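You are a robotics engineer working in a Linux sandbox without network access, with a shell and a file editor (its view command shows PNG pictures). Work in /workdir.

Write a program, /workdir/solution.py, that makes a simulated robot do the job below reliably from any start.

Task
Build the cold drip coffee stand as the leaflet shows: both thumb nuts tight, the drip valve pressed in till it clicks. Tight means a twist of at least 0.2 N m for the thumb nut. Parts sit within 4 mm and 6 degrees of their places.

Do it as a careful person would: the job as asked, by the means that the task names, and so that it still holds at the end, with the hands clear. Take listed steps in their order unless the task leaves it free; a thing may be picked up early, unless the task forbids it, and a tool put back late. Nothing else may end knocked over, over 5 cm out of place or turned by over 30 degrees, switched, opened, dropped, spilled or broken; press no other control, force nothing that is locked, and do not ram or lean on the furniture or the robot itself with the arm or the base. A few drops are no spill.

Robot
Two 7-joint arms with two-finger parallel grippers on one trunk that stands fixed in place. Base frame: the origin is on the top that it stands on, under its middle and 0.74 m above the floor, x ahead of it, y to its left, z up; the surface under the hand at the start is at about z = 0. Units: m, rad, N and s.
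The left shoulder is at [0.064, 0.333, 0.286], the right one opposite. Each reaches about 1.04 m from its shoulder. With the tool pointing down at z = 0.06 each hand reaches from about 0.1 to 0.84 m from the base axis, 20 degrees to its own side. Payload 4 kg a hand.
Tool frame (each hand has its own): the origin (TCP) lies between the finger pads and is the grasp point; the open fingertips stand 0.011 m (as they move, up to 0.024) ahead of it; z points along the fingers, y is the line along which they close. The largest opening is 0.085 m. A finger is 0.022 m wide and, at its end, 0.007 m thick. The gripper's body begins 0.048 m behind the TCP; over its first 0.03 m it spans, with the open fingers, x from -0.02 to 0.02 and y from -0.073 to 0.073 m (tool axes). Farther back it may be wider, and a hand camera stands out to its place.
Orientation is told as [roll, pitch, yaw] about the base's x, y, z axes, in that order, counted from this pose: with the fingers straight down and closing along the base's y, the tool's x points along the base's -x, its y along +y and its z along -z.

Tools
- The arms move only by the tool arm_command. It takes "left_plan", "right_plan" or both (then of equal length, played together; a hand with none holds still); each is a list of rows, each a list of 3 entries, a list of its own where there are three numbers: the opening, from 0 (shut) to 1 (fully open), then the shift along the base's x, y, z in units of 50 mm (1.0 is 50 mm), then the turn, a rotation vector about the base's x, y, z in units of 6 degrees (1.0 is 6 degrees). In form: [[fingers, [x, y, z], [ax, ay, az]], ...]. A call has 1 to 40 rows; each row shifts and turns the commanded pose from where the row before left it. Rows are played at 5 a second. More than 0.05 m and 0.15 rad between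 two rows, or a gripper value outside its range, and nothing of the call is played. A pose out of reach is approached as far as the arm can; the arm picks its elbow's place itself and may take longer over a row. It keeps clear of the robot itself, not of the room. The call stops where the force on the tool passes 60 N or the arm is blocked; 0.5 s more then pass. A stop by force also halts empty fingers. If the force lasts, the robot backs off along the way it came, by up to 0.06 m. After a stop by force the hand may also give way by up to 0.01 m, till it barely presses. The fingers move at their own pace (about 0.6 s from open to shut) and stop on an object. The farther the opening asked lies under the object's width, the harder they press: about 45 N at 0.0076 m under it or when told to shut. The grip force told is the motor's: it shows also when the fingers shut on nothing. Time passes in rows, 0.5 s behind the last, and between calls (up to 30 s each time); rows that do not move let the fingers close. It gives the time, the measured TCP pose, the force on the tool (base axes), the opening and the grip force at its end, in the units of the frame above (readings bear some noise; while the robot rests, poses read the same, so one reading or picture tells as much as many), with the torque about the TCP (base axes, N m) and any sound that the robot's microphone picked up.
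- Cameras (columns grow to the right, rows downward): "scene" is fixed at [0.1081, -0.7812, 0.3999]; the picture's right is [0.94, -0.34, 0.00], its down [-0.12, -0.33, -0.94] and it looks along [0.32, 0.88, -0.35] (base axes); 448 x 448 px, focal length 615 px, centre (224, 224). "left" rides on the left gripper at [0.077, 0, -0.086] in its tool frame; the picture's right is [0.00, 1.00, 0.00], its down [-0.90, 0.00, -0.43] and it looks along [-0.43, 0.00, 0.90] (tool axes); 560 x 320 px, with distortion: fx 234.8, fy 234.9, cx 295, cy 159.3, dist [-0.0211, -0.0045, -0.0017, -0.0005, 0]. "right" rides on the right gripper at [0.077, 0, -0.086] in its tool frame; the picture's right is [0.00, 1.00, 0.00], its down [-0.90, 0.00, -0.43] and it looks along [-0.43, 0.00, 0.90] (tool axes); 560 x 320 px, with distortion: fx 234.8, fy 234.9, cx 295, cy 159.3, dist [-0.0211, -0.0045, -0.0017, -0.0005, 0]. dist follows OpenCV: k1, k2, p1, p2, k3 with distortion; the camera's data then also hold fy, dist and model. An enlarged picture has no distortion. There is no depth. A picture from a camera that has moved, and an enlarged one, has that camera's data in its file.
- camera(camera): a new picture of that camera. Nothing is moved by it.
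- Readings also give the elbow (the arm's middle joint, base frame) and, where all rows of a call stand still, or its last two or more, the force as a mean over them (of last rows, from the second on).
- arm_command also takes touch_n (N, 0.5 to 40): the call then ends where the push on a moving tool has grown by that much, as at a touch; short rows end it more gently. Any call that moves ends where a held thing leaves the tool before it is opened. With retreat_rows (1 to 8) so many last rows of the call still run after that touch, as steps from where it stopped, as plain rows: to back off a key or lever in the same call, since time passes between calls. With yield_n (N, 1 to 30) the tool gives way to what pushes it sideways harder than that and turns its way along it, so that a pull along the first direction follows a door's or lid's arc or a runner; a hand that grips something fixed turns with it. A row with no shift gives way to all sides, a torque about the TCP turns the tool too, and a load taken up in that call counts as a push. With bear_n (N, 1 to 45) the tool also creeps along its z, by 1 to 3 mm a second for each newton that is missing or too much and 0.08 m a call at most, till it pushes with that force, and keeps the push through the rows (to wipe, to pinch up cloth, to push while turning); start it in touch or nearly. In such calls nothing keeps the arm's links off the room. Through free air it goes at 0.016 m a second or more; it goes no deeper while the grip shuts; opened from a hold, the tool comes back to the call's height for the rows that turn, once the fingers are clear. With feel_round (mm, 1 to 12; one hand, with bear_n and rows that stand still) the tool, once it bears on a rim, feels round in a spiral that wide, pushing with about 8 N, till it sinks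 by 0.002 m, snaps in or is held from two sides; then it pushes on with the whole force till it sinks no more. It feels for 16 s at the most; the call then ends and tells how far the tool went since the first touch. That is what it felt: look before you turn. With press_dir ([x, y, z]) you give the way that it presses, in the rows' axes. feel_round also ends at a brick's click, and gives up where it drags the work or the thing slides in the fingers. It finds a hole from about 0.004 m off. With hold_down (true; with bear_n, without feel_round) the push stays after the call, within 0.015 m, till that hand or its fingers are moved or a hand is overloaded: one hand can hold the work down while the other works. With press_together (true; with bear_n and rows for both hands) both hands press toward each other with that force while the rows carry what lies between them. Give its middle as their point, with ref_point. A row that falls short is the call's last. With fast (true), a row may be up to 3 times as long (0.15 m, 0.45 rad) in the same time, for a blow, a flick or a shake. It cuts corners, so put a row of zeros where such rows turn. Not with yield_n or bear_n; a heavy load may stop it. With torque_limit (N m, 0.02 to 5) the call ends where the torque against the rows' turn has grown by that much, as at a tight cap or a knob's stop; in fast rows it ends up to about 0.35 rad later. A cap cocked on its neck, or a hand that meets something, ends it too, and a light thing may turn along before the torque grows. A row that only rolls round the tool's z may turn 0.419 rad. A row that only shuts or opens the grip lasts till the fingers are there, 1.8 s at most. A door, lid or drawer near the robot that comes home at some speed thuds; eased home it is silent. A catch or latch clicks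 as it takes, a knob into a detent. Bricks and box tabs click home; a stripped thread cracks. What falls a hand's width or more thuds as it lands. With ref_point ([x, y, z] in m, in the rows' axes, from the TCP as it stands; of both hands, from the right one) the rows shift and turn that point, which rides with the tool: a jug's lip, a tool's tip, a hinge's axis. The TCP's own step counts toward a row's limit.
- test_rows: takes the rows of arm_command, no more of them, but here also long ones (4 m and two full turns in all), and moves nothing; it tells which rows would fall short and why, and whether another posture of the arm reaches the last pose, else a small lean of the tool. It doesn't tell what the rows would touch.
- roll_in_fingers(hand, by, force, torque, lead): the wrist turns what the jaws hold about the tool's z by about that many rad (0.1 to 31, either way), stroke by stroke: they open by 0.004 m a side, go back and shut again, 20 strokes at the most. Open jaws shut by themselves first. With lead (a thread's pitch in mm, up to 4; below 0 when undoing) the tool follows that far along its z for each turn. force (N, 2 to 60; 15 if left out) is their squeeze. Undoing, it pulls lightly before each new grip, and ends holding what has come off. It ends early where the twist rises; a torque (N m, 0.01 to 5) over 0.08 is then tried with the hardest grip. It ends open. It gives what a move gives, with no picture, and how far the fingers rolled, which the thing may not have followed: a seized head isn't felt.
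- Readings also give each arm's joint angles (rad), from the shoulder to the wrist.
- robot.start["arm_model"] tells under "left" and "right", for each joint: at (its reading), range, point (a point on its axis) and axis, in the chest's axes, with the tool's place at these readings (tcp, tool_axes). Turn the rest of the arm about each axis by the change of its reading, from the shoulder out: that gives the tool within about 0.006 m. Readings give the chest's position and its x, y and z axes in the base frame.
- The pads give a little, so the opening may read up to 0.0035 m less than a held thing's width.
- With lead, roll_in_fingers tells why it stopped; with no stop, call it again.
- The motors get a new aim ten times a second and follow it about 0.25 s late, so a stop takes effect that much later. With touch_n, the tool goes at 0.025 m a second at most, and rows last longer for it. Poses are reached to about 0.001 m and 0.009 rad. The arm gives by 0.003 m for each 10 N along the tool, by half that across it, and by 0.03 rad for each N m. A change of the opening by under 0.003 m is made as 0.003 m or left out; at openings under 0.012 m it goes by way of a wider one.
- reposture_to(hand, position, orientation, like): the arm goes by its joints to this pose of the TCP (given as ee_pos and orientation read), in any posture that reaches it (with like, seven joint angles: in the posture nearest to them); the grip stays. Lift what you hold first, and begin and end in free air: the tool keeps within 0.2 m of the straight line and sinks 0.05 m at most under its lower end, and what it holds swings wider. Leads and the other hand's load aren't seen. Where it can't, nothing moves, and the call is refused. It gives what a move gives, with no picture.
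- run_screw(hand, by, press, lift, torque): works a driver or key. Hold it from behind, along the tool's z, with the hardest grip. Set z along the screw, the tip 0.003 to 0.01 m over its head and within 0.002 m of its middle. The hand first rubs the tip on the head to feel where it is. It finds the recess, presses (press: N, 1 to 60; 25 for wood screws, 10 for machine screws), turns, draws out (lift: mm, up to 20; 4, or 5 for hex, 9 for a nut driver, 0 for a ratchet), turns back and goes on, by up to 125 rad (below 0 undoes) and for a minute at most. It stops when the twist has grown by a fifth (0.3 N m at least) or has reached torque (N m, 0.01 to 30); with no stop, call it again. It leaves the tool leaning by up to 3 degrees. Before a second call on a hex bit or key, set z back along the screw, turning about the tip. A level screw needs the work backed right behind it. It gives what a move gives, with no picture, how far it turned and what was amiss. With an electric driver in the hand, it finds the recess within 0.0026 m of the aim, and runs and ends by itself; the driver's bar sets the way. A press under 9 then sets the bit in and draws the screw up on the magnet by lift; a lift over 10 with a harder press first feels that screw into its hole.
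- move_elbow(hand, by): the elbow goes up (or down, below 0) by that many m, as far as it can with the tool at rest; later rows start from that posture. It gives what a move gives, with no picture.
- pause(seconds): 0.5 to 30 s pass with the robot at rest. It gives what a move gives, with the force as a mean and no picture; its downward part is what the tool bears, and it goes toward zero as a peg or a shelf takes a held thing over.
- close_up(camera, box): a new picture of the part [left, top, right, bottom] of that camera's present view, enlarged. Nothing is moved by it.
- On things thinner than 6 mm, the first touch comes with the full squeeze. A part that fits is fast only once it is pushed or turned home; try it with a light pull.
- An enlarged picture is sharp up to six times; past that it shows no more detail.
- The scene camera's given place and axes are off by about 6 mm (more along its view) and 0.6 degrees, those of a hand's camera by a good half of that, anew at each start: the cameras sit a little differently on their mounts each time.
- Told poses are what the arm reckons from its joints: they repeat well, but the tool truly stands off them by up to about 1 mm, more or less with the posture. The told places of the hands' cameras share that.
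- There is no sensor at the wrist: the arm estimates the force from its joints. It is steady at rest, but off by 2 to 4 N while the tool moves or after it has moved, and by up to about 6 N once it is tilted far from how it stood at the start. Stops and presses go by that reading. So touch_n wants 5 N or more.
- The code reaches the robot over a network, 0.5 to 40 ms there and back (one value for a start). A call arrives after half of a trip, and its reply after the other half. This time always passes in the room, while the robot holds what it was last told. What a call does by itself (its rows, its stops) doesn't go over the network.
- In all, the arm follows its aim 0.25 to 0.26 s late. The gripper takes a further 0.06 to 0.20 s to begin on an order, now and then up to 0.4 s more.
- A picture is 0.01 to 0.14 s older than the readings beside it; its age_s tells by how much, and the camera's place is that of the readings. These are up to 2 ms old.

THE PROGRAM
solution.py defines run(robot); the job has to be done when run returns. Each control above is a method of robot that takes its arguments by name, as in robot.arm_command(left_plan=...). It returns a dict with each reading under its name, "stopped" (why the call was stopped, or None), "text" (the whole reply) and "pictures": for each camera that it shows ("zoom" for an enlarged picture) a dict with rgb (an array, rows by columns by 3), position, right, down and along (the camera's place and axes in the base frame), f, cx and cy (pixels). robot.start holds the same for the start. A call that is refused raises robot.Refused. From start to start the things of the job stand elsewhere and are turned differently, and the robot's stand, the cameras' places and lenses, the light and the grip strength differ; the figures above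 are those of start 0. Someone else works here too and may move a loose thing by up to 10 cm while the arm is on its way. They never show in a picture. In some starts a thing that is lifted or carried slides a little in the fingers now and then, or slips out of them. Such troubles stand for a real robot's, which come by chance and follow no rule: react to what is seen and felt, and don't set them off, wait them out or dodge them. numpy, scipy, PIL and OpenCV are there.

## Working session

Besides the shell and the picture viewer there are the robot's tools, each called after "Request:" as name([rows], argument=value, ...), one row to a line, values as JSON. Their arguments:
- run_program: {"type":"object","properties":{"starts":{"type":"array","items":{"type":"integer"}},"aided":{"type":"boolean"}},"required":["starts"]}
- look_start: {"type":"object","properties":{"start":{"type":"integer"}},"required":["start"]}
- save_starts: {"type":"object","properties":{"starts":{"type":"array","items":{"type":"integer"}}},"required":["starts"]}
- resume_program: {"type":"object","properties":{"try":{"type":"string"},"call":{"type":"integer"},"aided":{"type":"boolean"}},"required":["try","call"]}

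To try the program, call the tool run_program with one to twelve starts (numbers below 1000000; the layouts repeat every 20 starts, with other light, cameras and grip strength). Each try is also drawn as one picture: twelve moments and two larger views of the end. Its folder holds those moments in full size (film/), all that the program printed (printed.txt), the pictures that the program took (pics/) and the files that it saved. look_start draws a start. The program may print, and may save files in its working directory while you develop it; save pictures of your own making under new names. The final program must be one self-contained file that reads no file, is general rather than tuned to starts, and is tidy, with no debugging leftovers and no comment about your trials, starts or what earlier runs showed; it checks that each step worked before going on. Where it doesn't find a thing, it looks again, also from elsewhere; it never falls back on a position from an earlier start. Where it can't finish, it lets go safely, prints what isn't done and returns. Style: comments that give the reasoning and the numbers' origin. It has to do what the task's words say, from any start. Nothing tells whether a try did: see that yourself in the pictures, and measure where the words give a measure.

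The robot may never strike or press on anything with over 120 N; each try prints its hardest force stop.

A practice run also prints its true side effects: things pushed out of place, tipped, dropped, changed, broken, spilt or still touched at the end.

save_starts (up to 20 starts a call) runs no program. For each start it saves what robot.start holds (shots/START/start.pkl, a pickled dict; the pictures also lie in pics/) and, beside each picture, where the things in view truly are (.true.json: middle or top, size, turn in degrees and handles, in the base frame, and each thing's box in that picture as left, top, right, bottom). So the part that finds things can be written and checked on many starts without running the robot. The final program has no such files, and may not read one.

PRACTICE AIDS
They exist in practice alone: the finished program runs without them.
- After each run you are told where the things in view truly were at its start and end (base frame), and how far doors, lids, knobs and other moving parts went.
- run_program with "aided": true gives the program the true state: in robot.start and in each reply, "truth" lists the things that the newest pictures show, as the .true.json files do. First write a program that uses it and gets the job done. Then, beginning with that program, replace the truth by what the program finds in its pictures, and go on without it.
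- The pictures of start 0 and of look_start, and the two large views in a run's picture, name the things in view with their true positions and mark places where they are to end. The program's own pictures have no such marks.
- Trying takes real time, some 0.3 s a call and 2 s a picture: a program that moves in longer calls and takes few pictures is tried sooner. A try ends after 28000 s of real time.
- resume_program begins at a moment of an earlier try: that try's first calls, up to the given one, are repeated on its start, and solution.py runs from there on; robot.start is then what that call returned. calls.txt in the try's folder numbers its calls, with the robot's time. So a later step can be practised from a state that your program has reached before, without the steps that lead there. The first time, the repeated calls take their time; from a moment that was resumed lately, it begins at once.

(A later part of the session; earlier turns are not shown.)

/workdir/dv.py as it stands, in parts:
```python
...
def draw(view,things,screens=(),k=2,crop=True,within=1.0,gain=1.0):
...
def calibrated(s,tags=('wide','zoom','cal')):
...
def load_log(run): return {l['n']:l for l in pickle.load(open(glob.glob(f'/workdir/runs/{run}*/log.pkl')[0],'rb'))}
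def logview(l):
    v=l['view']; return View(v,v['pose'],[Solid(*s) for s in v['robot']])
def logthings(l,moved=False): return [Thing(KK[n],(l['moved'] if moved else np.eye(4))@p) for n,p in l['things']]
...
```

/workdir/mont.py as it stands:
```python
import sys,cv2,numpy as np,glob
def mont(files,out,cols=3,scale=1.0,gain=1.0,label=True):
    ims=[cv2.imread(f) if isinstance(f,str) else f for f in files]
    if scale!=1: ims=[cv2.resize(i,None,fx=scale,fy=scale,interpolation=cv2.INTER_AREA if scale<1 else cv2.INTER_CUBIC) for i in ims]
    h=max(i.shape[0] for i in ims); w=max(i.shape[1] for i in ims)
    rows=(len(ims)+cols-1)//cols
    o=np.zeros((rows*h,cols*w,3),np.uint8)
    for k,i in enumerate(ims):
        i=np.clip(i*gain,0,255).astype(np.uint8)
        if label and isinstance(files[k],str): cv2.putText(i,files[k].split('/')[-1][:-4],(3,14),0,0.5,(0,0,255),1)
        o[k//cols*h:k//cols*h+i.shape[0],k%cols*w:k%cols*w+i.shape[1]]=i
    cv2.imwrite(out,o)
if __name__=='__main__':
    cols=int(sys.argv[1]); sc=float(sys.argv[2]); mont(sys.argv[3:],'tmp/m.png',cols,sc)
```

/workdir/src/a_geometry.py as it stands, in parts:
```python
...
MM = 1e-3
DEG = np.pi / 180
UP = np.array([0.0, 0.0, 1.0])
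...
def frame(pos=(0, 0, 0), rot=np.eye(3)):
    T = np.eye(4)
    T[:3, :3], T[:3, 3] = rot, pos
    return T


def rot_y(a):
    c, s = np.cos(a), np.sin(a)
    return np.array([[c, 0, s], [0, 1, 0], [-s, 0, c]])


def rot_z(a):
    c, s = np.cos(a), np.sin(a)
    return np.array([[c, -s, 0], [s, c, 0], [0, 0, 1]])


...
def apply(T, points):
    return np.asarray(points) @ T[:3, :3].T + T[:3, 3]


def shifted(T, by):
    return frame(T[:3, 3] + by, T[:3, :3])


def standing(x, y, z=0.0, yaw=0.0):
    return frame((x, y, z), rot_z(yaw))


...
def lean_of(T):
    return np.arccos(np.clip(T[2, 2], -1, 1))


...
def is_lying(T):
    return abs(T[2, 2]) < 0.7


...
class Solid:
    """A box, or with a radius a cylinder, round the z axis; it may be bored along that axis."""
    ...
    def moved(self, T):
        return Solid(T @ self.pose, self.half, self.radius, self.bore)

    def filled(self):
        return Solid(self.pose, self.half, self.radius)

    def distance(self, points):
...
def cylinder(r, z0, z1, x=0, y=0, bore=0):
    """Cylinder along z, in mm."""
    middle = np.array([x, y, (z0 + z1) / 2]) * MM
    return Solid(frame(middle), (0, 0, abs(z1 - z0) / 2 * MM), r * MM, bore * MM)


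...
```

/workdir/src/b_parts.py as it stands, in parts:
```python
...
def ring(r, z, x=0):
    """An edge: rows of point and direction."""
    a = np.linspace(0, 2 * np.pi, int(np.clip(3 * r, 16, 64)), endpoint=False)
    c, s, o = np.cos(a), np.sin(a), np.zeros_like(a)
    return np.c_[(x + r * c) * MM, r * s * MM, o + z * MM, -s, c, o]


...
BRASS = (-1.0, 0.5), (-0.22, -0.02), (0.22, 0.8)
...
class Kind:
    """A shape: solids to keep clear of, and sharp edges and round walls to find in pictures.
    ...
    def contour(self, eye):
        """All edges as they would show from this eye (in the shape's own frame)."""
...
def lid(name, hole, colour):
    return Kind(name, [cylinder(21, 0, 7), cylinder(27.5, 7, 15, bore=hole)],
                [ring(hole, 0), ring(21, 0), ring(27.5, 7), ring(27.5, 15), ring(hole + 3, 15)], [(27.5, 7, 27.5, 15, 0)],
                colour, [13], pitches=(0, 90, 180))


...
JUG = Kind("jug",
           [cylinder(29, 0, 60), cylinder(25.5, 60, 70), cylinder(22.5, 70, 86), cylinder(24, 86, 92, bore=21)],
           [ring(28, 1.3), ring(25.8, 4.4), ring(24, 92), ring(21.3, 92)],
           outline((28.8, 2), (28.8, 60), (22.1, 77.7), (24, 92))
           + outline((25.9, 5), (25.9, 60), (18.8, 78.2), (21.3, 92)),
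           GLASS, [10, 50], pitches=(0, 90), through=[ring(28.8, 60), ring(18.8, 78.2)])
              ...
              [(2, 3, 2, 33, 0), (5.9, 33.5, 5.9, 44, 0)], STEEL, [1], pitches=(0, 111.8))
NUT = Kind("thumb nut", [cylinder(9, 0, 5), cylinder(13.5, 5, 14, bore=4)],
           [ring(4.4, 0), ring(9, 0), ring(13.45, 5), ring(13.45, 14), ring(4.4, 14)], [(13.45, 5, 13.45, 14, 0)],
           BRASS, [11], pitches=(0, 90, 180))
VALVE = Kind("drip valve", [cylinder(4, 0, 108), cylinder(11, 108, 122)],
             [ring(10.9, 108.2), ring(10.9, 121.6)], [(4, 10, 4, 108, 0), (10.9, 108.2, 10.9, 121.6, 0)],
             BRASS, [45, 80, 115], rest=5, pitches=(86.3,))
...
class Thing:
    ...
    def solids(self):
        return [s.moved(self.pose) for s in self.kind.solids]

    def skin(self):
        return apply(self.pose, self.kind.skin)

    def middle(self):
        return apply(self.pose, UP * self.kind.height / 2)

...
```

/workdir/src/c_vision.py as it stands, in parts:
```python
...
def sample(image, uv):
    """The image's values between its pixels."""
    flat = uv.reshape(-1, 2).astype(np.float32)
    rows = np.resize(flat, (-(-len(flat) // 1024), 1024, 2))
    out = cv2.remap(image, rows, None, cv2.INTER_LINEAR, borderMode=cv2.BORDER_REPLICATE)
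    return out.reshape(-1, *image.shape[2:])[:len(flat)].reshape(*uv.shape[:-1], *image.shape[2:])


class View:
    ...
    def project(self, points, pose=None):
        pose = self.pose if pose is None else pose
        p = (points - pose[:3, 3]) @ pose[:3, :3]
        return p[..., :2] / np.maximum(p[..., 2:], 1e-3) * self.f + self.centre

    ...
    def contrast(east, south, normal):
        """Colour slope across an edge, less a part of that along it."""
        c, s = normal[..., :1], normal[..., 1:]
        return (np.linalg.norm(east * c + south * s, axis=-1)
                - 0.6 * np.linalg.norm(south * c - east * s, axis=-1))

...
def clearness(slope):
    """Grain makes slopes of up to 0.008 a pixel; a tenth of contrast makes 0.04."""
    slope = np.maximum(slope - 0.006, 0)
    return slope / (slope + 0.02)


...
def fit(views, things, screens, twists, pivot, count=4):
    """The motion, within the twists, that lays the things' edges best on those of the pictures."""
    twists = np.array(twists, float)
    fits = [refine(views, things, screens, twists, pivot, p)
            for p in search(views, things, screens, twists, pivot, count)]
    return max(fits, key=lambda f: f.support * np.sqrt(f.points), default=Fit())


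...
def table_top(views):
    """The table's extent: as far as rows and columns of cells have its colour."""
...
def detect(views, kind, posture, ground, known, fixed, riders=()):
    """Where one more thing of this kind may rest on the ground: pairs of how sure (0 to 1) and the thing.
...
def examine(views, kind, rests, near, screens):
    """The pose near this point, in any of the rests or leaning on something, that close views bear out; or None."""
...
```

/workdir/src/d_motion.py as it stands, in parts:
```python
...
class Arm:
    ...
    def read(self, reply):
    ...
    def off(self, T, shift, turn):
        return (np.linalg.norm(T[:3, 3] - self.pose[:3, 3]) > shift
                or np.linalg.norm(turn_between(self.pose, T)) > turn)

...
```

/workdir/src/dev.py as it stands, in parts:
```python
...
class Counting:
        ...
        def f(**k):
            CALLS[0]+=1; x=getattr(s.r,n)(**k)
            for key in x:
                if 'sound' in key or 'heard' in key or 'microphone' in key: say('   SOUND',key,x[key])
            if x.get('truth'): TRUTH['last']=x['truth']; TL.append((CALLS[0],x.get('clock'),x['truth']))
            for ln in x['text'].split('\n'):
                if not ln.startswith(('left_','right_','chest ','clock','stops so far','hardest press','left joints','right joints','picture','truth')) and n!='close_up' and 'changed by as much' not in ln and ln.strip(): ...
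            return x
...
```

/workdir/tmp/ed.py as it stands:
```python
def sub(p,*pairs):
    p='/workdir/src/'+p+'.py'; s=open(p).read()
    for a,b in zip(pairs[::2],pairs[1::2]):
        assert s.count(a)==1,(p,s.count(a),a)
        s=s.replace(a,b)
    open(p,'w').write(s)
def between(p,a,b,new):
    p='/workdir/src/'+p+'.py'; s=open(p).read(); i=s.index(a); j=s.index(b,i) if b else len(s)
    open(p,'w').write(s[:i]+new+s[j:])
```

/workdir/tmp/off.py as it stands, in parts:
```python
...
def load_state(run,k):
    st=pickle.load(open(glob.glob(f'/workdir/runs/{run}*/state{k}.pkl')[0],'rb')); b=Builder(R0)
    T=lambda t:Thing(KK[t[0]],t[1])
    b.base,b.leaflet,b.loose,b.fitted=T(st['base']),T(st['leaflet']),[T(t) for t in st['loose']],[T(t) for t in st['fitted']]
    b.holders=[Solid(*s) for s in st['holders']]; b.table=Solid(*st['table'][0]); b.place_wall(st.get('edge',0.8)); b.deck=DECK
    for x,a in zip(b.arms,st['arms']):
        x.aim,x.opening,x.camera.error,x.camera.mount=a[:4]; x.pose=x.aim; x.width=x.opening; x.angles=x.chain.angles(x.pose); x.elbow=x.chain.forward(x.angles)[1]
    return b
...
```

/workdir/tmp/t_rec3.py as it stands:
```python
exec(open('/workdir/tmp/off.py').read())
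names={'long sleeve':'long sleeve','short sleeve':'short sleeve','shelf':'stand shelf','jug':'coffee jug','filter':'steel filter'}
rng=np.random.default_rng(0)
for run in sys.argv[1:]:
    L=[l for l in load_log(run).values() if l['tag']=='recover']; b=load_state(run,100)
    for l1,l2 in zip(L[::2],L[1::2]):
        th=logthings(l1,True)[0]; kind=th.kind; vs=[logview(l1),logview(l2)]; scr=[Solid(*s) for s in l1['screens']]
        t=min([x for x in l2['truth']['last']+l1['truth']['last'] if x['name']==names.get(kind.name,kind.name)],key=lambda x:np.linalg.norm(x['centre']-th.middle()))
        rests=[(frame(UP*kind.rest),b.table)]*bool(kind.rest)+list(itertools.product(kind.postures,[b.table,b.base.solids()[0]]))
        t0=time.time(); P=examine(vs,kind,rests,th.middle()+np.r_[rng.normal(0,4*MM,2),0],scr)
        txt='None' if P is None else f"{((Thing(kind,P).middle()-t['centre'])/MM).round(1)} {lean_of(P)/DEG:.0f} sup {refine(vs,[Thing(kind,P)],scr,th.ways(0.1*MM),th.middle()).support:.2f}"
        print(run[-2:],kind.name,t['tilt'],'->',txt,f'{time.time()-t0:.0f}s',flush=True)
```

View /workdir/tmp/m.png

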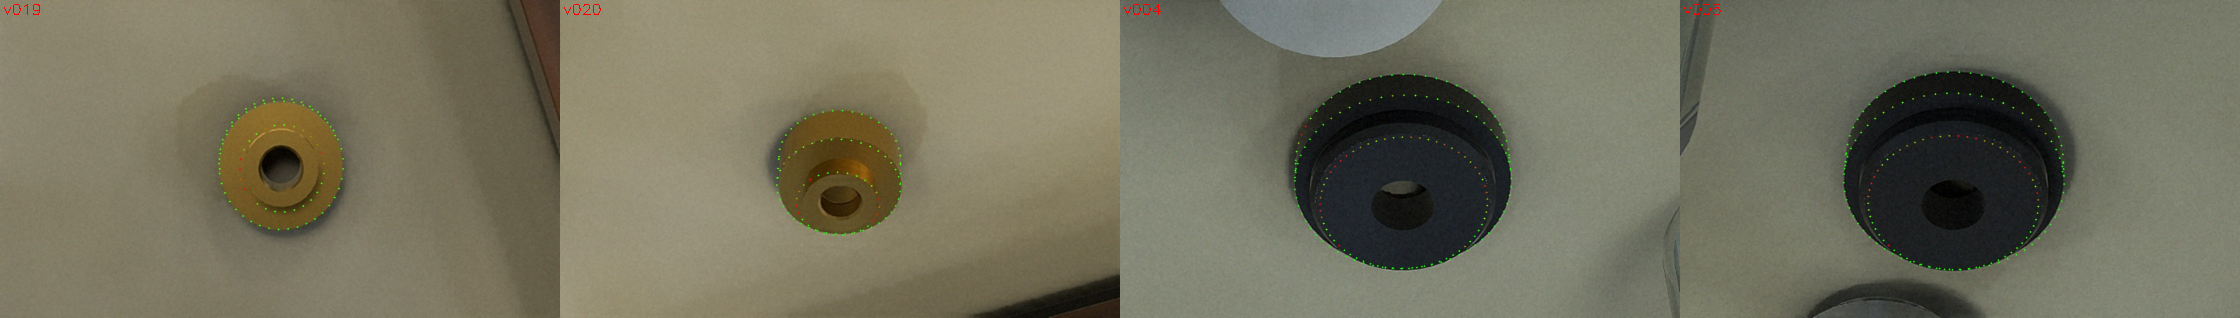

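```bash
cd /workdir; cat > tmp/t_hub.py <<'EOF'
exec(open('/workdir/tmp/off.py').read())
for run,ns,name,H,base_edges,rr,zz in (('032_start60',(19,20),'thumb nut',14,[(13.45,5),(13.45,14)],np.arange(3.5,10,0.25),np.arange(-2,7,0.5)),('032_start63',(4,5),'cup lid',15,[(27.5,7),(27.5,15)],np.arange(6,26,0.25),np.arange(-2,9,0.5))):
    L=load_log(run); vs=[logview(L[n]) for n in ns]
    t=[x for x in L[ns[1]]['truth']['last'] if x['name']==name and x['tilt']>170][0]
    k=Kind('x',[cylinder(base_edges[0][0],base_edges[0][1],H)],[ring(*e) for e in base_edges],[(*base_edges[0],*base_edges[1],0)],BRASS,[1])
    P=frame(np.array(t['centre'])+UP*H/2*MM,rot_y(np.pi))
    th=Thing(k,P); f=fit(vs,[th],[],np.eye(6)[:3]*4*MM,th.middle()); P=f.moved@P; print(name,f.support,(P[:3,3]-th.pose[:3,3])/MM,t)
    S=np.zeros((len(rr),len(zz)))
    for i,r in enumerate(rr):
        for j,z in enumerate(zz):
            k2=Kind('x',[cylinder(0.1,H-1,H)],[ring(r,z)],[],BRASS,[1]); 
            c=[]
            for v in vs:
                p,n,_=v.contour([Thing(k2,P)]); uv=v.project(p)
                c.append(clearness(v.contrast(*(sample(s,uv) for s in v.slopes),n)/sample(v.light,uv)).mean())
            S[i,j]=np.mean(c)
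    for i,j in sorted(np.argwhere(S==ndimage.maximum_filter(S,3)).tolist(),key=lambda k:-S[k[0],k[1]])[:7]: print('  ',rr[i],zz[j],round(S[i,j],2))
EOF
python3 tmp/t_hub.py
```

```text
thumb nut 0.7769330253278712 [ 0.516 -1.908  1.97 ] {'name': 'thumb nut', 'centre': [0.271, 0.06, 0.007], 'size': [0.027, 0.027, 0.014], 'yaw': -82.0, 'tilt': 180, 'foot_top_z': [0.0, 0.014]}
   4.25 0.5 0.8
   4.75 0.0 0.78
   3.75 4.0 0.66
   3.75 2.5 0.59
   8.0 5.0 0.5
   7.75 0.0 0.5
   8.25 -0.5 0.49
cup lid 0.856608981921203 [1.387 0.941 0.005] {'name': 'cup lid', 'centre': [0.418, 0.084, 0.008], 'size': [0.055, 0.055, 0.015], 'yaw': 111.0, 'tilt': 180, 'foot_top_z': [0.0, 0.015]}
   8.0 0.0 0.85
   23.5 2.0 0.83
   22.0 0.5 0.67
   25.5 4.0 0.65
   23.75 6.5 0.47
   8.75 1.5 0.42
   20.25 -2.0 0.41
```

```bash
cd /workdir; cat > tmp/e1.py <<'EOF'
exec(open('/workdir/tmp/ed.py').read())
sub('b_parts',
'''    return Kind(name, [cylinder(21, 0, 7), cylinder(27.5, 7, 15, bore=hole)],
                [ring(hole, 0), ring(21, 0), ring(27.5, 7), ring(27.5, 15), ring(hole + 3, 15)], [(27.5, 7, 27.5, 15, 0)],
                colour, [13], pitches=(0, 90, 180))
''','''    return Kind(name, [cylinder(23.5, 0, 7), cylinder(27.5, 7, 15, bore=hole)],
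                [ring(hole, 0), ring(23.5, 2), ring(27.5, 7), ring(27.5, 15), ring(hole + 3, 15)],
                [(27.5, 7, 27.5, 15, 0)], colour, [13], pitches=(0, 90, 180))
''',
'''[cylinder(9, 0, 5), cylinder(13.5, 5, 14, bore=4)],
           [ring(4.4, 0), ring(9, 0), ring(13.45, 5), ring(13.45, 14), ring(4.4, 14)], [(13.45, 5, 13.45, 14, 0)],
           BRASS,''','''[cylinder(8, 0, 5), cylinder(13.5, 5, 14, bore=4)],
           [ring(4.4, 0), ring(8, 0), ring(13.45, 5), ring(13.45, 14), ring(4.4, 14)],
           [(8, 0, 8, 5, 0), (13.45, 5, 13.45, 14, 0)], BRASS,''')
EOF
python3 tmp/e1.py; grep -n "recover drip" runs/032_start6[48]/notes.txt; python3 mont.py 2 0.7 runs/032_start64/v011.jpg runs/032_start64/v012.jpg $(for n in $(grep "recover drip" runs/032_start68/notes.txt | head -1| sed 's/.*#\([0-9]*\) .*/\1/'); do printf "runs/032_start68/v%03d.jpg runs/032_start68/v%03d.jpg" $n $((n+1)); done)
```

```text
runs/032_start64/notes.txt:410:  #11 recover drip valve: sup 0.75 n 236 shift [-0.31  0.46  2.84] turn [0.48 0.41 0.09] views 2
runs/032_start68/notes.txt:198:  #9 recover drip valve: sup 0.59 n 232 shift [ 0.08  2.32 -5.87] turn [3.49 2.71 0.01] views 2
```

View /workdir/tmp/m.png

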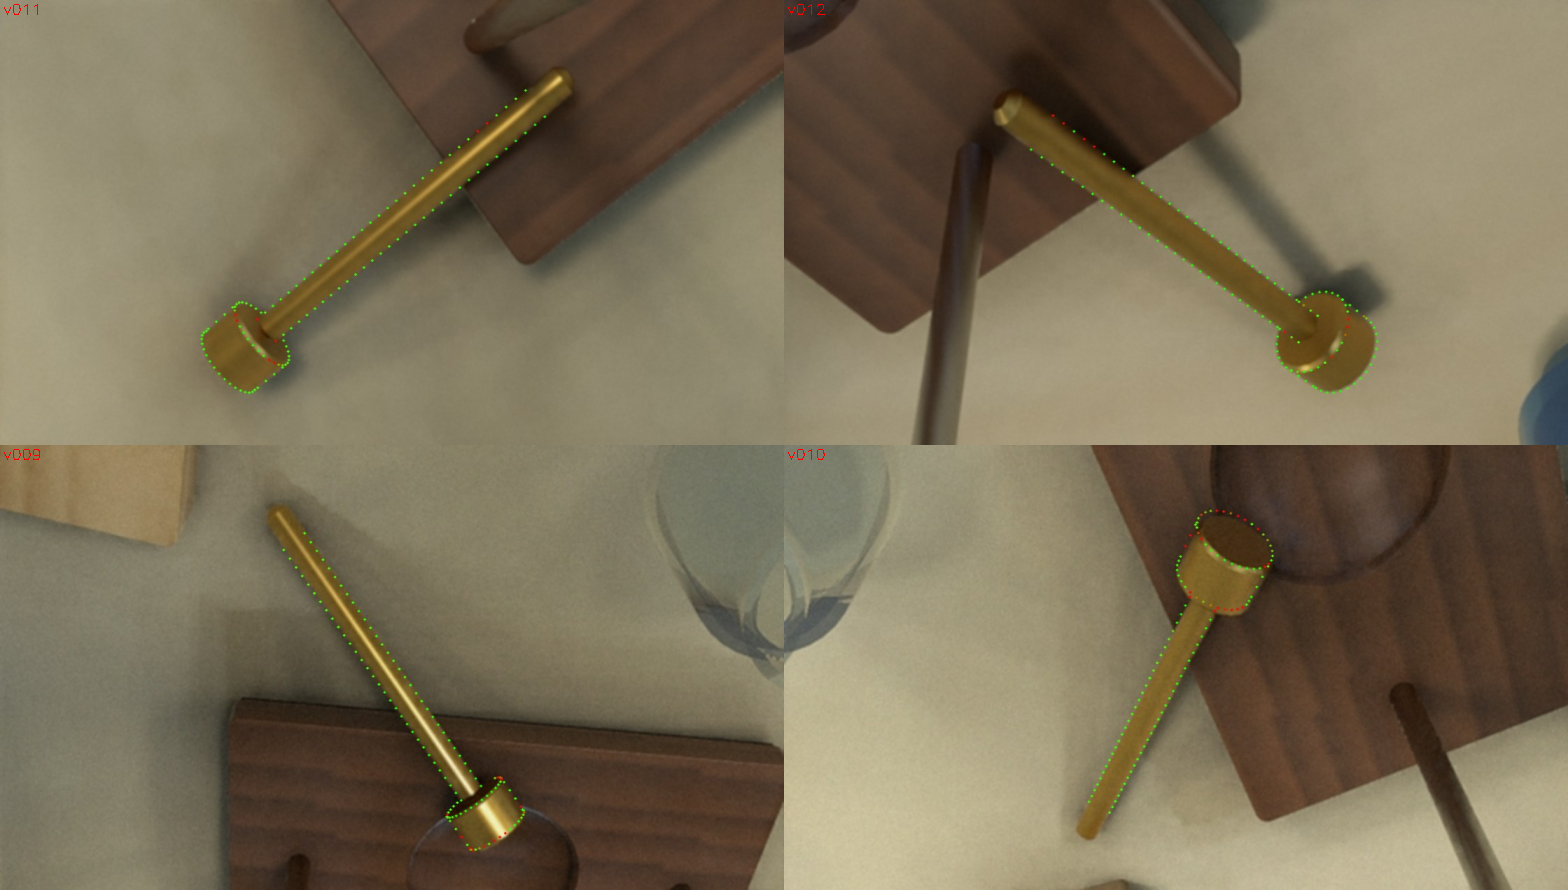

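```bash
cd /workdir; cat > tmp/e1.py <<'EOF'
exec(open('/workdir/tmp/ed.py').read())
between('c_vision','def examine(',None,'''def examine(views, kind, rests, near, screens):
    """The pose near this point, in any of the rests or leaning on something, that close views bear out; or None."""
    options = []
    for (posture, ground), rise in itertools.product(rests, (0, 0.2 * kind.reach)):
        if ground.filled().distance(np.r_[near[:2], ground.high[2]]) > 15 * MM:
            continue
        for yaw in range(0, 360, 24) if is_lying(posture) else (0,) if kind.round else range(0, 180, 15):
            thing = Thing(kind, standing(*near[:2], ground.high[2] + rise, yaw * DEG) @ posture)
            for share in (1.0, 0.3):
                # Heights are seen to about 2 mm, so even a thing that rests flat may seem that much off.
                ways = np.vstack([thing.ways(15 * MM, rise) * share] + [np.eye(6)[2] * 1.5 * MM] * (not rise))
                found = fit(views, [thing], screens, ways, thing.middle(), 1)
                thing.pose = found.moved @ thing.pose
            sunk = ground.high[2] - thing.skin()[:, 2].min()
            support = found.support - 0.08 * bool(rise)         # more freedom always fits a little better
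            # The best of many wrong poses stays a little under these.
            if support > (0.33 if kind.clear else 0.5) and found.points > 50 and (sunk if rise else abs(sunk)) < 4 * MM:
                options.append((support * found.points ** 0.25, shifted(thing.pose, UP * (max(sunk, 0) if rise else sunk))))
    return max(options, key=lambda option: option[0], default=(0, None))[1]
''')
EOF
python3 tmp/e1.py; (python3 tmp/t_rec3.py 032_start58 032_start59 032_start60 032_start61 032_start62 032_start63 > tmp/r1.txt 2>&1 &  python3 tmp/t_rec3.py 032_start64 032_start65 032_start66 032_start67 032_start68 032_start77 > tmp/r2.txt 2>&1; wait); cat tmp/r1.txt tmp/r2.txt
```

```text
58 short sleeve 0 -> [-0.2  1.  -0.5] 0 sup 0.89 8s
58 grounds cup 90 -> [-0.6 -0.2 -0.6] 90 sup 0.60 13s
58 grounds cup 90 -> [ 0.4 -0.2 -0.6] 90 sup 0.74 12s
58 shelf 0 -> [ 1.1 -0.3 -0. ] 0 sup 0.77 22s
59 short sleeve 0 -> [-0.5  0.6 -0.5] 0 sup 0.87 8s
59 short sleeve 90 -> [ 0.4 -0.   0.5] 90 sup 0.86 9s
59 long sleeve 0 -> [-0.3  0.4  0. ] 0 sup 0.86 10s
59 jug 90 -> [-0.2  0.   0. ] 90 sup 0.44 15s
60 grounds cup 180 -> [ 0.9 -1.  -0.6] 180 sup 0.69 27s
60 thumb nut 180 -> [ 0.4 -2.   0. ] 180 sup 0.58 10s
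60 shelf 0 -> [ 0.4 -2.4  0. ] 0 sup 0.52 23s
61 filter 0 -> [ 0.4  0.8 -0.5] 0 sup 0.73 10s
61 grounds cup 0 -> [0.2 0.2 0. ] 0 sup 0.60 13s
61 short sleeve 90 -> [-0.1 -0.4  0.5] 90 sup 0.77 10s
62 long sleeve 0 -> [-0.1  0.6  0. ] 0 sup 0.76 11s
62 filter 0 -> [ 0.4  0.5 -0.5] 0 sup 0.64 9s
62 short sleeve 0 -> [-0.7 -0.3 -0.5] 0 sup 0.79 9s
63 cup lid 180 -> [ 1.4  1.  -0.5] 180 sup 0.83 12s
63 cup lid 0 -> [ 1.   0.7 -0.5] 0 sup 0.82 13s
63 short sleeve 90 -> [1.4 0.6 0.5] 90 sup 0.79 9s
63 filter 112 -> [ 0.1  1.  -0.5] 112 sup 0.78 19s
64 jug 0 -> [ 0.  -0.1  0. ] 0 sup 0.55 14s
64 drip valve 101 -> [-0.4  0.1  0.9] 101 sup 0.75 10s
65 thumb nut 0 -> [-0.1  0.1  0. ] 0 sup 0.81 10s
66 drip valve 86 -> [-0.   0.4 -0.1] 86 sup 0.83 9s
66 short sleeve 0 -> [-0.2  0.6 -0.5] 0 sup 0.89 8s
66 long sleeve 90 -> [-0.3  0.5  0.5] 90 sup 0.86 11s
66 short sleeve 90 -> [-0.7  0.6  0.5] 90 sup 0.89 10s
67 long sleeve 0 -> [ 0.3 -0.5  0. ] 0 sup 0.83 10s
67 filter 0 -> [ 0.2 -0.9 -0.5] 0 sup 0.72 10s
67 filter 0 -> [ 0.  -1.4 -0.5] 0 sup 0.69 10s
67 cup lid 0 -> [-0.7 -0.7 -0.5] 0 sup 0.54 14s
68 filter 0 -> [ 0.4 -1.4 -0.5] 0 sup 0.59 11s
68 drip valve 74 -> [  0.5   3.8 -12.1] 86 sup 0.65 9s
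68 grounds cup 0 -> [ 0.4 -1.5  0. ] 0 sup 0.67 11s
77 jug 90 -> [-0.4  0.2  0. ] 90 sup 0.35 15s
77 jug 90 -> [-0.5  0.1  0. ] 90 sup 0.34 15s
77 filter 0 -> [-0.8  0.6 -0.5] 0 sup 0.57 10s
77 thumb nut 0 -> [-0.8 -0.8  0. ] 0 sup 0.47 10s
```

```bash
cd /workdir; cat > tmp/t_v68.py <<'EOF'
exec(open('/workdir/tmp/off.py').read())
L=load_log('032_start68'); vs=[logview(L[9]),logview(L[10])]; th=logthings(L[9],True)[0]; scr=[Solid(*s) for s in L[9]['screens']]
t=[x for x in L[10]['truth']['last'] if x['name']=='drip valve'][0]; print(t, th.middle(), lean_of(th.pose)/DEG)
z=th.pose[:3,2]; yaw=np.arctan2(z[1],z[0])
P=frame(t['centre'],rot_z(yaw)@rot_y(74*DEG))@frame(-UP*0.061); T=Thing(VALVE,P)
f=fit(vs,[T],scr,T.ways(3*MM,3*MM),T.middle()); print(f.support,f.points); T.pose=f.moved@T.pose; print(T.middle(),lean_of(T.pose)/DEG)
L2=load_log('032_start64'); vs2=[logview(L2[11]),logview(L2[12])]; T2=logthings(L2[11],True)[0]
for V,TT in ((vs,T),(vs2,T2)):
  rr=np.arange(1,5.6,0.25); zz=np.arange(-3,12,0.5); S=np.zeros((len(rr),len(zz)))
  for i,r in enumerate(rr):
    for j,z in enumerate(zz):
        k2=Kind('x',[cylinder(r-0.1,z+0.1,100)],[ring(r,z)],[],BRASS,[1]); c=[]
        for v in V:
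            p,n,_=v.contour([Thing(k2,TT.pose)]); uv=v.project(p)
            c.append(clearness(v.contrast(*(sample(s,uv) for s in v.slopes),n)/sample(v.light,uv)).mean())
        S[i,j]=np.mean(c)
  for i,j in sorted(np.argwhere(S==ndimage.maximum_filter(S,3)).tolist(),key=lambda k:-S[k[0],k[1]])[:4]: print('  ',rr[i],zz[j],round(S[i,j],2))
ims=[draw(v,[T],scr,k=2,crop=True) for v in vs]+[draw(v,[T2],scr,k=2,crop=True) for v in vs2]
for i,im in enumerate(ims): cv2.imwrite(f'tmp/q{i}.png',im)
EOF
python3 tmp/t_v68.py; python3 mont.py 4 1 tmp/q[0-3].png
```

```text
{'name': 'drip valve', 'centre': [0.431, -0.04, 0.02], 'size': [0.022, 0.022, 0.122], 'yaw': -139.0, 'tilt': 74, 'foot_top_z': [-0.009, 0.049]} [ 0.431 -0.041  0.018] 73.31961402626312
0.6979357717358871 235
[ 0.431 -0.041  0.019] 72.24617568812425
   4.0 -0.5 0.6
   3.75 -2.0 0.58
   4.5 0.5 0.57
   5.5 1.5 0.52
   3.25 2.5 0.68
   1.0 1.0 0.65
   2.25 3.0 0.62
   1.5 3.0 0.58
```

View /workdir/tmp/m.png

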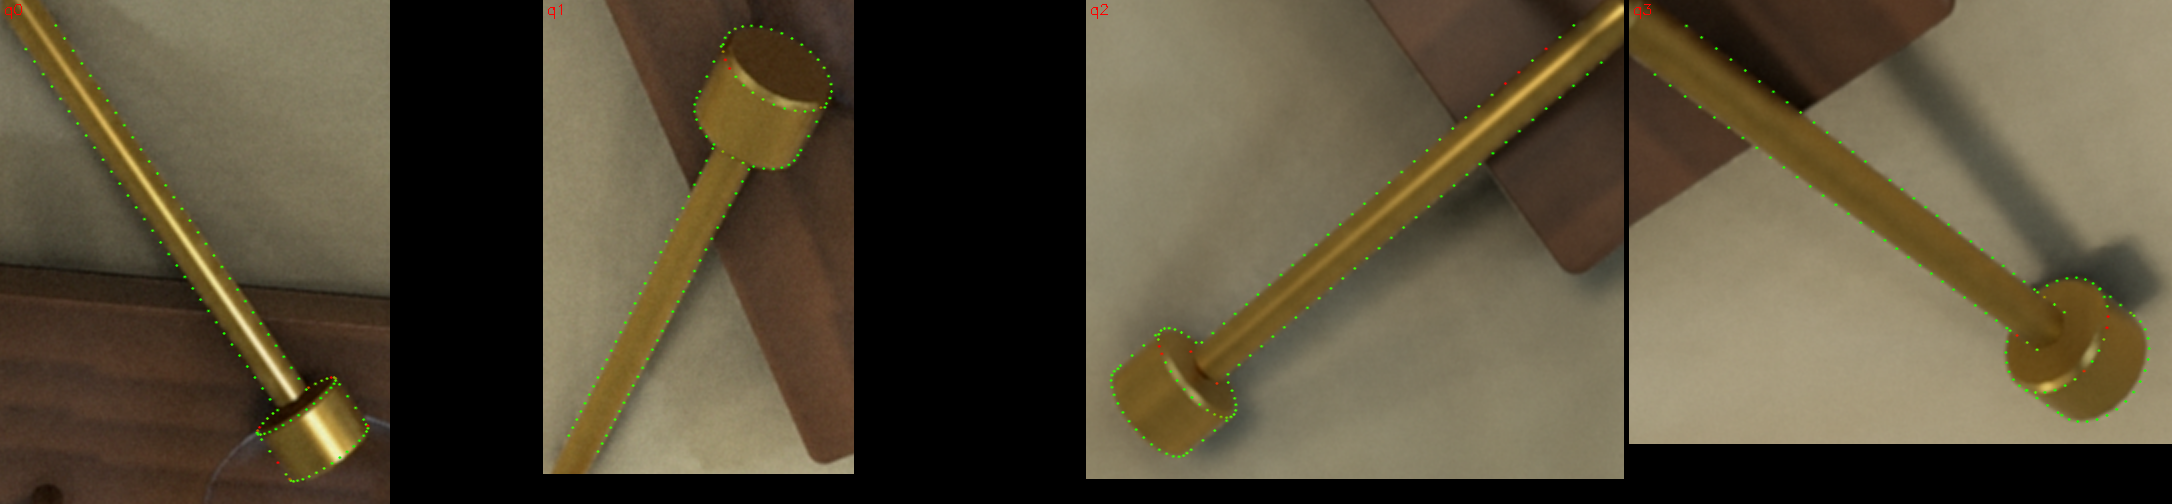

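```bash
cd /workdir; cat > tmp/e1.py <<'EOF'
exec(open('/workdir/tmp/ed.py').read())
between('c_vision','def examine(',None,'''def examine(views, kind, rests, near, screens):
    """The pose near this point, in any of the rests or leaning on something, that close views bear out; or None."""
    options = []
    for (posture, ground), rise in itertools.product(rests, (0, 0.2 * kind.reach)):
        floor = ground.high[2]
        if ground.filled().distance(np.r_[near[:2], floor]) > 15 * MM:
            continue
        for yaw in range(0, 360, 24) if is_lying(posture) else (0,) if kind.round else range(0, 180, 15):
            thing = Thing(kind, standing(*near[:2], floor + rise, yaw * DEG) @ posture)
            for share in (1.0, 0.3):
                # Heights are seen to about 2 mm, so even a thing that rests flat may seem that much off.
                ways = np.vstack([thing.ways(15 * MM, rise) * share] + [np.eye(6)[2] * 1.5 * MM] * (not rise))
                found = fit(views, [thing], screens, ways, thing.middle(), 1)
                thing.pose = found.moved @ thing.pose
            sunk = floor - thing.skin()[:, 2].min()
            flat = np.abs(thing.skin()[:, 2] - floor - apply(posture, kind.skin)[:, 2]).max() < 4 * MM
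            support = found.support - 0.04 * bool(rise)         # more freedom always fits a little better
            # The best of many wrong poses stays a little under these values.
            if support > (0.33 if kind.clear else 0.5) and found.points > 50 and sunk < 4 * MM and flat != bool(rise):
                options.append((support * found.points ** 0.25, shifted(thing.pose, UP * (sunk if flat else max(sunk, 0)))))
    return max(options, key=lambda option: option[0], default=(0, None))[1]
''')
EOF
python3 tmp/e1.py; (python3 tmp/t_rec3.py 032_start58 032_start59 032_start60 032_start61 032_start62 032_start63 > tmp/r1.txt 2>&1 &  python3 tmp/t_rec3.py 032_start64 032_start65 032_start66 032_start67 032_start68 032_start77 > tmp/r2.txt 2>&1; wait); cat tmp/r1.txt tmp/r2.txt | cut -d' ' -f1-14; ls tmp/*.py
```

```text
58 short sleeve 0 -> [-0.2  1.  -0.5] 0 sup 0.89 9s
58 grounds cup 90 -> [-0.6 -0.2 -0.6] 90 sup 0.60 12s
58 grounds cup 90 -> [ 0.4 -0.2 -0.6] 90 sup 0.74 11s
58 shelf 0 -> [ 1.1 -0.3 -0. ] 0 sup 0.77 21s
59 short sleeve 0 -> [-0.5  0.6 -0.5] 0 sup 0.87 8s
59 short sleeve 90 -> [ 0.4 -0.   0.5] 90 sup 0.86
59 long sleeve 0 -> [-0.3  0.4  0. ] 0 sup 0.86
59 jug 90 -> [-0.2  0.   0. ] 90 sup 0.44
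60 grounds cup 180 -> [ 0.9 -1.  -0.6] 180 sup 0.69 20s
60 thumb nut 180 -> [ 0.4 -2.   0. ] 180 sup
60 shelf 0 -> [ 0.4 -2.4  0. ] 0 sup 0.52 20s
61 filter 0 -> [ 0.4  0.8 -0.5] 0 sup 0.73 9s
61 grounds cup 0 -> [0.2 0.2 0. ] 0 sup 0.60 11s
61 short sleeve 90 -> [-0.1 -0.4  0.5] 90 sup 0.77 8s
62 long sleeve 0 -> [-0.1  0.6  0. ] 0 sup 0.76
62 filter 0 -> [ 0.4  0.5 -0.5] 0 sup 0.64 8s
62 short sleeve 0 -> [-0.7 -0.3 -0.5] 0 sup 0.79 7s
63 cup lid 180 -> [ 1.4  1.  -0.5] 180 sup 0.83
63 cup lid 0 -> [ 1.   0.7 -0.5] 0 sup 0.82
63 short sleeve 90 -> [1.4 0.6 0.5] 90 sup 0.79 8s
63 filter 112 -> [ 0.1  1.  -0.5] 112 sup 0.78 17s
64 jug 0 -> [ 0.  -0.1  0. ] 0 sup 0.55
64 drip valve 101 -> [-0.4  0.1  0.9] 101 sup 0.75 9s
65 thumb nut 0 -> [-0.1  0.1  0. ] 0 sup 0.81
66 drip valve 86 -> [-0.   0.4 -0.1] 86 sup 0.83 9s
66 short sleeve 0 -> [-0.2  0.6 -0.5] 0 sup 0.89 8s
66 long sleeve 90 -> [-0.3  0.5  0.5] 90 sup 0.86 10s
66 short sleeve 90 -> [-0.7  0.6  0.5] 90 sup 0.89 9s
67 long sleeve 0 -> [ 0.3 -0.5  0. ] 0 sup 0.83
67 filter 0 -> [ 0.2 -0.9 -0.5] 0 sup 0.72 8s
67 filter 0 -> [ 0.  -1.4 -0.5] 0 sup 0.69 8s
67 cup lid 0 -> [-0.7 -0.7 -0.5] 0 sup 0.54 11s
68 filter 0 -> [ 0.4 -1.4 -0.5] 0 sup 0.59 8s
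68 drip valve 74 -> [  0.5   3.8 -12.1] 86 sup
68 grounds cup 0 -> [ 0.4 -1.5  0. ] 0 sup 0.67
77 jug 90 -> [-0.4  0.2  0. ] 90 sup 0.35 13s
77 jug 90 -> [-0.5  0.1  0. ] 90 sup 0.34 14s
77 filter 0 -> [-0.8  0.6 -0.5] 0 sup 0.57 9s
77 thumb nut 0 -> [-0.8 -0.8  0. ] 0 sup 0.47 9s
tmp/a1.py
tmp/a10.py
tmp/a2.py
tmp/a3.py
tmp/a4.py
tmp/a5.py
tmp/a6.py
tmp/a7.py
tmp/a8.py
tmp/a9.py
tmp/e1.py
tmp/ed.py
tmp/edge.py
tmp/edge2.py
tmp/ev_hand.py
tmp/evh2.py
tmp/fk.py
tmp/m_cup.py
tmp/m_filter.py
tmp/m_nut.py
tmp/mount.py
tmp/off.py
tmp/probe.py
tmp/show.py
tmp/t1.py
tmp/t2.py
tmp/t_body.py
tmp/t_cal.py
tmp/t_cal2.py
tmp/t_cal3.py
tmp/t_chain.py
tmp/t_col.py
tmp/t_det.py
tmp/t_f2.py
tmp/t_fall.py
tmp/t_hub.py
tmp/t_jug.py
tmp/t_jug2.py
tmp/t_jug3.py
tmp/t_leaf.py
tmp/t_plan.py
tmp/t_rec.py
tmp/t_rec2.py
tmp/t_rec3.py
tmp/t_v68.py
tmp/tab.py
tmp/tr.py
tmp/tri.py
```

```bash
cd /workdir; cat > tmp/t_v68.py <<'EOF'
exec(open('/workdir/tmp/off.py').read())
L=load_log('032_start68'); vs=[logview(L[9]),logview(L[10])]; th=logthings(L[9],True)[0]; scr=[Solid(*s) for s in L[9]['screens']]
b=load_state('032_start68',100); kind=VALVE; near=th.middle(); z=th.pose[:3,2]; print(np.arctan2(z[1],z[0])/DEG)
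for ground in (b.table,b.base.solids()[0]):
  for rise in (0,0.2*kind.reach):
    floor=ground.high[2]; posture=kind.postures[0]; print(floor,rise,ground.filled().distance(np.r_[near[:2], floor]))
    for yaw in range(0,360,24):
        thing = Thing(kind, standing(*near[:2], floor + rise, yaw * DEG) @ posture)
        for share in (1.0, 0.3):
            ways = np.vstack([thing.ways(15 * MM, rise) * share] + [np.eye(6)[2] * 1.5 * MM] * (not rise))
            found = fit(vs, [thing], scr, ways, thing.middle(), 1)
            thing.pose = found.moved @ thing.pose
        if found.support>0.45: print('  ',yaw,found.support,found.points,thing.middle()/MM,lean_of(thing.pose)/DEG)
EOF
python3 tmp/t_v68.py; cat tmp/t_det.py | head -40
```

```text
127.82811596589434
0.0 0 0.0
   120 0.7988830163983855 82 [430.711 -35.12    6.365] 86.3
   144 0.6545542273282308 122 [430.097 -36.575  12.334] 86.3
0.0 0.01239677377384939 0.0
   96 0.5787089925787764 94 [432.762 -42.501  16.685] 115.40828419694743
   120 0.6295095872902439 235 [431.619 -41.959  21.048] 74.8951705482
   144 0.5807181914116921 236 [431.711 -41.978  21.498] 75.4699550610765
0.021399999999999995 0 0.017471825949170815
   120 0.5380917765043811 226 [432.382 -45.849  29.08 ] 86.3
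   144 0.5072734222406763 228 [431.784 -45.549  31.022] 86.3
0.021399999999999995 0.01239677377384939 0.017471825949170815
   96 0.5279860637304908 92 [430.254 -41.394  23.251] 107.77031600892191
   120 0.700769457999587 235 [431.481 -41.161  18.464] 72.15280555275596
   144 0.6824805737848596 236 [431.217 -40.269  17.373] 70.40140390280374
exec(open('/workdir/dv.py').read())
for s in map(int,sys.argv[1:]):
    vs,th=calibrated(s,('wide','zoom'))
    found=[]; t0=time.time()
    fixed=[cylinder(52,0,335,60,330),cylinder(52,0,335,60,-330),cylinder(50,0,135)]
    tab=table_top(vs); txt=''
    for kind in (BASE,LEAFLET,SHELF,SHELF,LONG,LONG,SHORT,SHORT,TANK,CUP,NUT,NUT,VALVE,CUP_LID,TANK_LID,FILTER,JUG):
        t,sure=detect(vs,kind,found,tab,fixed)
        d=min([np.linalg.norm(t.pose[:2,3]-o.pose[:2,3]) for o in th if o.kind is kind]+[9])
        found.append(t); txt+=f' {sure:.2f}'+('' if d<0.004 or kind is LEAFLET else f'({kind.name} {t.pose[:2,3]})')
    print(s,round(time.time()-t0),tab.low[:2],tab.high[:2],txt,flush=True)
```

```bash
cd /workdir; cat > tmp/e1.py <<'EOF'
exec(open('/workdir/tmp/ed.py').read())
between('c_vision','            sunk = floor - thing',None,'''            skin = thing.skin()
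            sunk, inside = floor - skin[:, 2].min(), -min(s.distance(skin).min() for s in screens)
            flat = np.abs(skin[:, 2] - floor - apply(posture, kind.skin)[:, 2]).max() < 4 * MM
            if flat != bool(rise) and max(sunk, inside) < 4 * MM and found.points > 50:
                # More freedom always fits a little better. The best of many wrong poses stays under these values.
                support = found.support - 0.04 * bool(rise)
                if support > (0.33 if kind.clear else 0.5):
                    options.append((support * found.points ** 0.25, shifted(thing.pose, UP * (sunk if flat else max(sunk, 0)))))
    return max(options, key=lambda option: option[0], default=(0, None))[1]
''')
EOF
python3 tmp/e1.py; sed -n 60,100p dv.py; cat > tmp/t_det.py <<'EOF'
exec(open('/workdir/tmp/off.py').read())
for s in map(int,sys.argv[1:]):
    vs,th=calibrated(s,('wide','zoom'))
    found=[]; t0=time.time()
    fixed=[cylinder(52,0,335,60,330),cylinder(52,0,335,60,-330),cylinder(50,0,135)]
    tab=table_top(vs); txt=''
    known=[t for t in th if t.kind is not JUG]
    for kind in (JUG,):
        r=sorted(detect(vs,kind,frame(),tab,known,fixed),key=lambda p:-p[0])
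        txt+=str([(round(su,2),round(min(np.linalg.norm(t.pose[:2,3]-o.pose[:2,3]) for o in th if o.kind is kind)/MM)) for su,t in r[:3]])
    print(s,round(time.time()-t0),txt,flush=True)
EOF
(python3 tmp/t_rec3.py 032_start64 032_start68 032_start77 032_start60 > tmp/r1.txt 2>&1 & python3 tmp/t_det.py $(seq 20 39) > tmp/r2.txt 2>&1; wait); cat tmp/r1.txt tmp/r2.txt
```

```text
    return p,err,ms,res(p)
def calibrated(s,tags=('wide','zoom','cal')):
    import os
    d=load_run(s); th=truth_things(d['truth']); out=[]
    fn=f'/workdir/tmp/cal_{s}.pkl'; E=pickle.load(open(fn,'rb')) if os.path.exists(fn) else {}
    for hand in HANDS:
        if hand not in E: E[hand]=motion(calibrate(views_of(d,hand,('cal',))[0],th[0],solids_of(th[1:]))[0][:6],np.zeros(3))
        vs=views_of(d,hand,tags)[0]
        for v in vs: v.pose=v.pose@E[hand]
        out+=vs
    pickle.dump(E,open(fn,'wb'))
    return out,th

KK={k.name:k for k in list(KN.values())+[LEAFLET]}
def load_log(run): return {l['n']:l for l in pickle.load(open(glob.glob(f'/workdir/runs/{run}*/log.pkl')[0],'rb'))}
def logview(l):
    v=l['view']; return View(v,v['pose'],[Solid(*s) for s in v['robot']])
def logthings(l,moved=False): return [Thing(KK[n],(l['moved'] if moved else np.eye(4))@p) for n,p in l['things']]
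def over(view,edges,pose,k=4,centre=None,half=(70,60),gain=1.0,col=(0,0,255)):
    """edges: list of edge arrays in the frame pose"""
    P=apply(pose,np.vstack(edges)[:,:3]); uv=view.project(P)
    c=uv.mean(0) if centre is None else view.project(np.array(centre)[None])[0]
    M=np.array([[k,0,k*(half[0]-c[0])],[0,k,k*(half[1]-c[1])]],float)
    im=cv2.warpAffine(np.clip(view.rgb[...,::-1]*gain,0,255).astype(np.uint8),M,(2*half[0]*k,2*half[1]*k),flags=cv2.INTER_CUBIC)
    for p in uv@M[:,:2].T+M[:,2]: cv2.circle(im,tuple(np.round(p*16).astype(int)),22,col,-1,cv2.LINE_AA,4)
    return im

def measure(make,q0,prior,obs,pose_sd=(0.4,0.4,0.4),rounds=3,within=1.0,solids=None):
    """make(q)->(edges,walls); obs: list of (view,pose,screens)"""
    q=np.array(q0,float); n=len(q); poses=[o[1] for o in obs]
    def K(q):
        k=Kind.__new__(Kind); k.edges,k.walls=make(q); k.solids=solids or []; k.see_through=not solids; return k
    def pts(q,v,P):
        rows=K(q).contour(apply(inverse(P),v.pose[:3,3])); return rows
    off=np.zeros((len(obs),3))
    for it in range(rounds):
        A=[];b=[];sup=[]
        for i,(v,P0,scr) in enumerate(obs):
            P=shifted(P0,off[i]*MM); rows=pts(q,v,P); eid=np.concatenate([[k]*len(r) for k,r in enumerate(rows)]); R=np.vstack(rows)
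            X=apply(P,R[:,:3]); T=R[:,3:]@P[:3,:3].T
            al=(v.project(X+1e-4*T)-v.project(X))/1e-4
64 jug 0 -> [ 0.  -0.1  0. ] 0 sup 0.55 13s
64 drip valve 101 -> [-0.4  0.1  0.9] 101 sup 0.75 8s
68 filter 0 -> [ 0.5 -1.1 -0.5] 0 sup 0.61 9s
68 drip valve 74 -> [ 0.9 -6.3  9.3] 86 sup 0.55 16s
68 grounds cup 0 -> [ 0.4 -1.5  0. ] 0 sup 0.67 10s
77 jug 90 -> [-0.4  0.2  0. ] 90 sup 0.35 13s
77 jug 90 -> [-0.5  0.1  0. ] 90 sup 0.34 13s
77 filter 0 -> [-0.8  0.6 -0.5] 0 sup 0.57 9s
77 thumb nut 0 -> [-0.8 -0.8  0. ] 0 sup 0.47 8s
60 grounds cup 180 -> [ 1.  -1.2 -0.6] 180 sup 0.70 18s
60 thumb nut 180 -> [ 0.4 -2.   0. ] 180 sup 0.58 8s
60 shelf 0 -> [ 0.3 -2.4 -0. ] 0 sup 0.53 19s
20 1 [(np.float64(0.39), 2)]
21 2 [(np.float64(0.41), 1), (np.float64(0.13), 407), (np.float64(0.07), 992)]
Traceback (most recent call last):
  File "/workdir/tmp/t_det.py", line 10, in <module>
    txt+=str([(round(su,2),round(min(np.linalg.norm(t.pose[:2,3]-o.pose[:2,3]) for o in th if o.kind is kind)/MM)) for su,t in r[:3]])
                                 ~~~^^^^^^^^^^^^^^^^^^^^^^^^^^^^^^^^^^^^^^^^^^^^^^^^^^^^^^^^^^^^^^^^^^^^^^^^^
ValueError: min() iterable argument is empty
```

```bash
cd /workdir; cat > tmp/e1.py <<'EOF'
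exec(open('/workdir/tmp/ed.py').read())
between('c_vision','            skin = thing.skin()',None,'''            skin = thing.skin()
            lowest, inside = skin[:, 2].min(), -min(s.distance(skin).min() for s in screens)
            flat = np.abs(skin[:, 2] - floor - apply(posture, kind.skin)[:, 2]).max() < 4 * MM
            # More freedom always fits a little better. The best of many wrong poses stays under the least support.
            support, least = found.support - 0.04 * bool(rise), 0.33 if kind.clear else 0.5
            if flat != bool(rise) and max(-lowest, inside) < 4 * MM and found.points > 50 and support > least:
                pose = shifted(thing.pose, UP * (floor - lowest if flat else max(-lowest, 0)))
                options.append((support * found.points ** 0.25, pose))
    return max(options, key=lambda option: option[0], default=(0, None))[1]
''')
EOF
python3 tmp/e1.py; sed -i 's/round(min(np.linalg.norm(t.pose\[:2,3\]-o.pose\[:2,3\]) for o in th if o.kind is kind)\/MM)/round(min([9]+[np.linalg.norm(t.pose[:2,3]-o.pose[:2,3]) for o in th if o.kind is kind])\/MM)/; s/round(su,2)/float(round(su,2))/' tmp/t_det.py
(python3 tmp/t_rec3.py 032_start64 032_start68 032_start66 > tmp/r1.txt 2>&1 & python3 tmp/t_det.py $(seq 20 39) > tmp/r2.txt 2>&1; wait); cat tmp/r1.txt tmp/r2.txt
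```

```text
64 jug 0 -> [ 0.  -0.1  0. ] 0 sup 0.55 13s
64 drip valve 101 -> [-0.4  0.1  0.9] 101 sup 0.75 8s
68 filter 0 -> [ 0.5 -1.1 -0.5] 0 sup 0.61 9s
68 drip valve 74 -> [ 0.9 -6.3  9.3] 86 sup 0.55 17s
68 grounds cup 0 -> [ 0.4 -1.5  0. ] 0 sup 0.67 10s
66 drip valve 86 -> [-0.1  0.4 -0.1] 86 sup 0.83 8s
66 short sleeve 0 -> [-0.2  0.6 -0.5] 0 sup 0.89 8s
66 long sleeve 90 -> [-0.3  0.5  0.5] 90 sup 0.86 10s
66 short sleeve 90 -> [-0.7  0.7  0.5] 90 sup 0.89 10s
20 1 [(0.39, 2)]
21 2 [(0.41, 1), (0.13, 407), (0.07, 992)]
22 2 [(0.34, 9000), (0.14, 9000), (0.11, 9000)]
23 2 [(0.4, 0), (0.08, 341), (0.07, 457)]
24 2 [(0.32, 1), (0.14, 462), (0.12, 487)]
25 1 [(0.37, 2), (0.1, 533), (0.1, 662)]
26 2 [(0.38, 1), (0.13, 315), (0.11, 340)]
27 1 [(0.36, 0)]
28 2 [(0.41, 2), (0.1, 484), (0.09, 292)]
29 2 [(0.37, 2), (0.16, 397), (0.12, 465)]
30 1 [(0.38, 1), (0.09, 639)]
31 2 [(0.41, 1), (0.04, 459), (0.0, 488)]
32 2 [(0.38, 1), (0.1, 412), (0.09, 369)]
33 1 [(0.28, 2), (0.09, 236), (0.07, 254)]
34 1 [(0.42, 1), (0.13, 338)]
35 2 [(0.35, 1), (0.11, 311), (0.1, 404)]
36 2 [(0.41, 1), (0.1, 852), (0.08, 587)]
37 1 [(0.38, 1), (0.1, 264), (0.06, 491)]
38 1 [(0.41, 1)]
39 1 [(0.32, 1)]
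```

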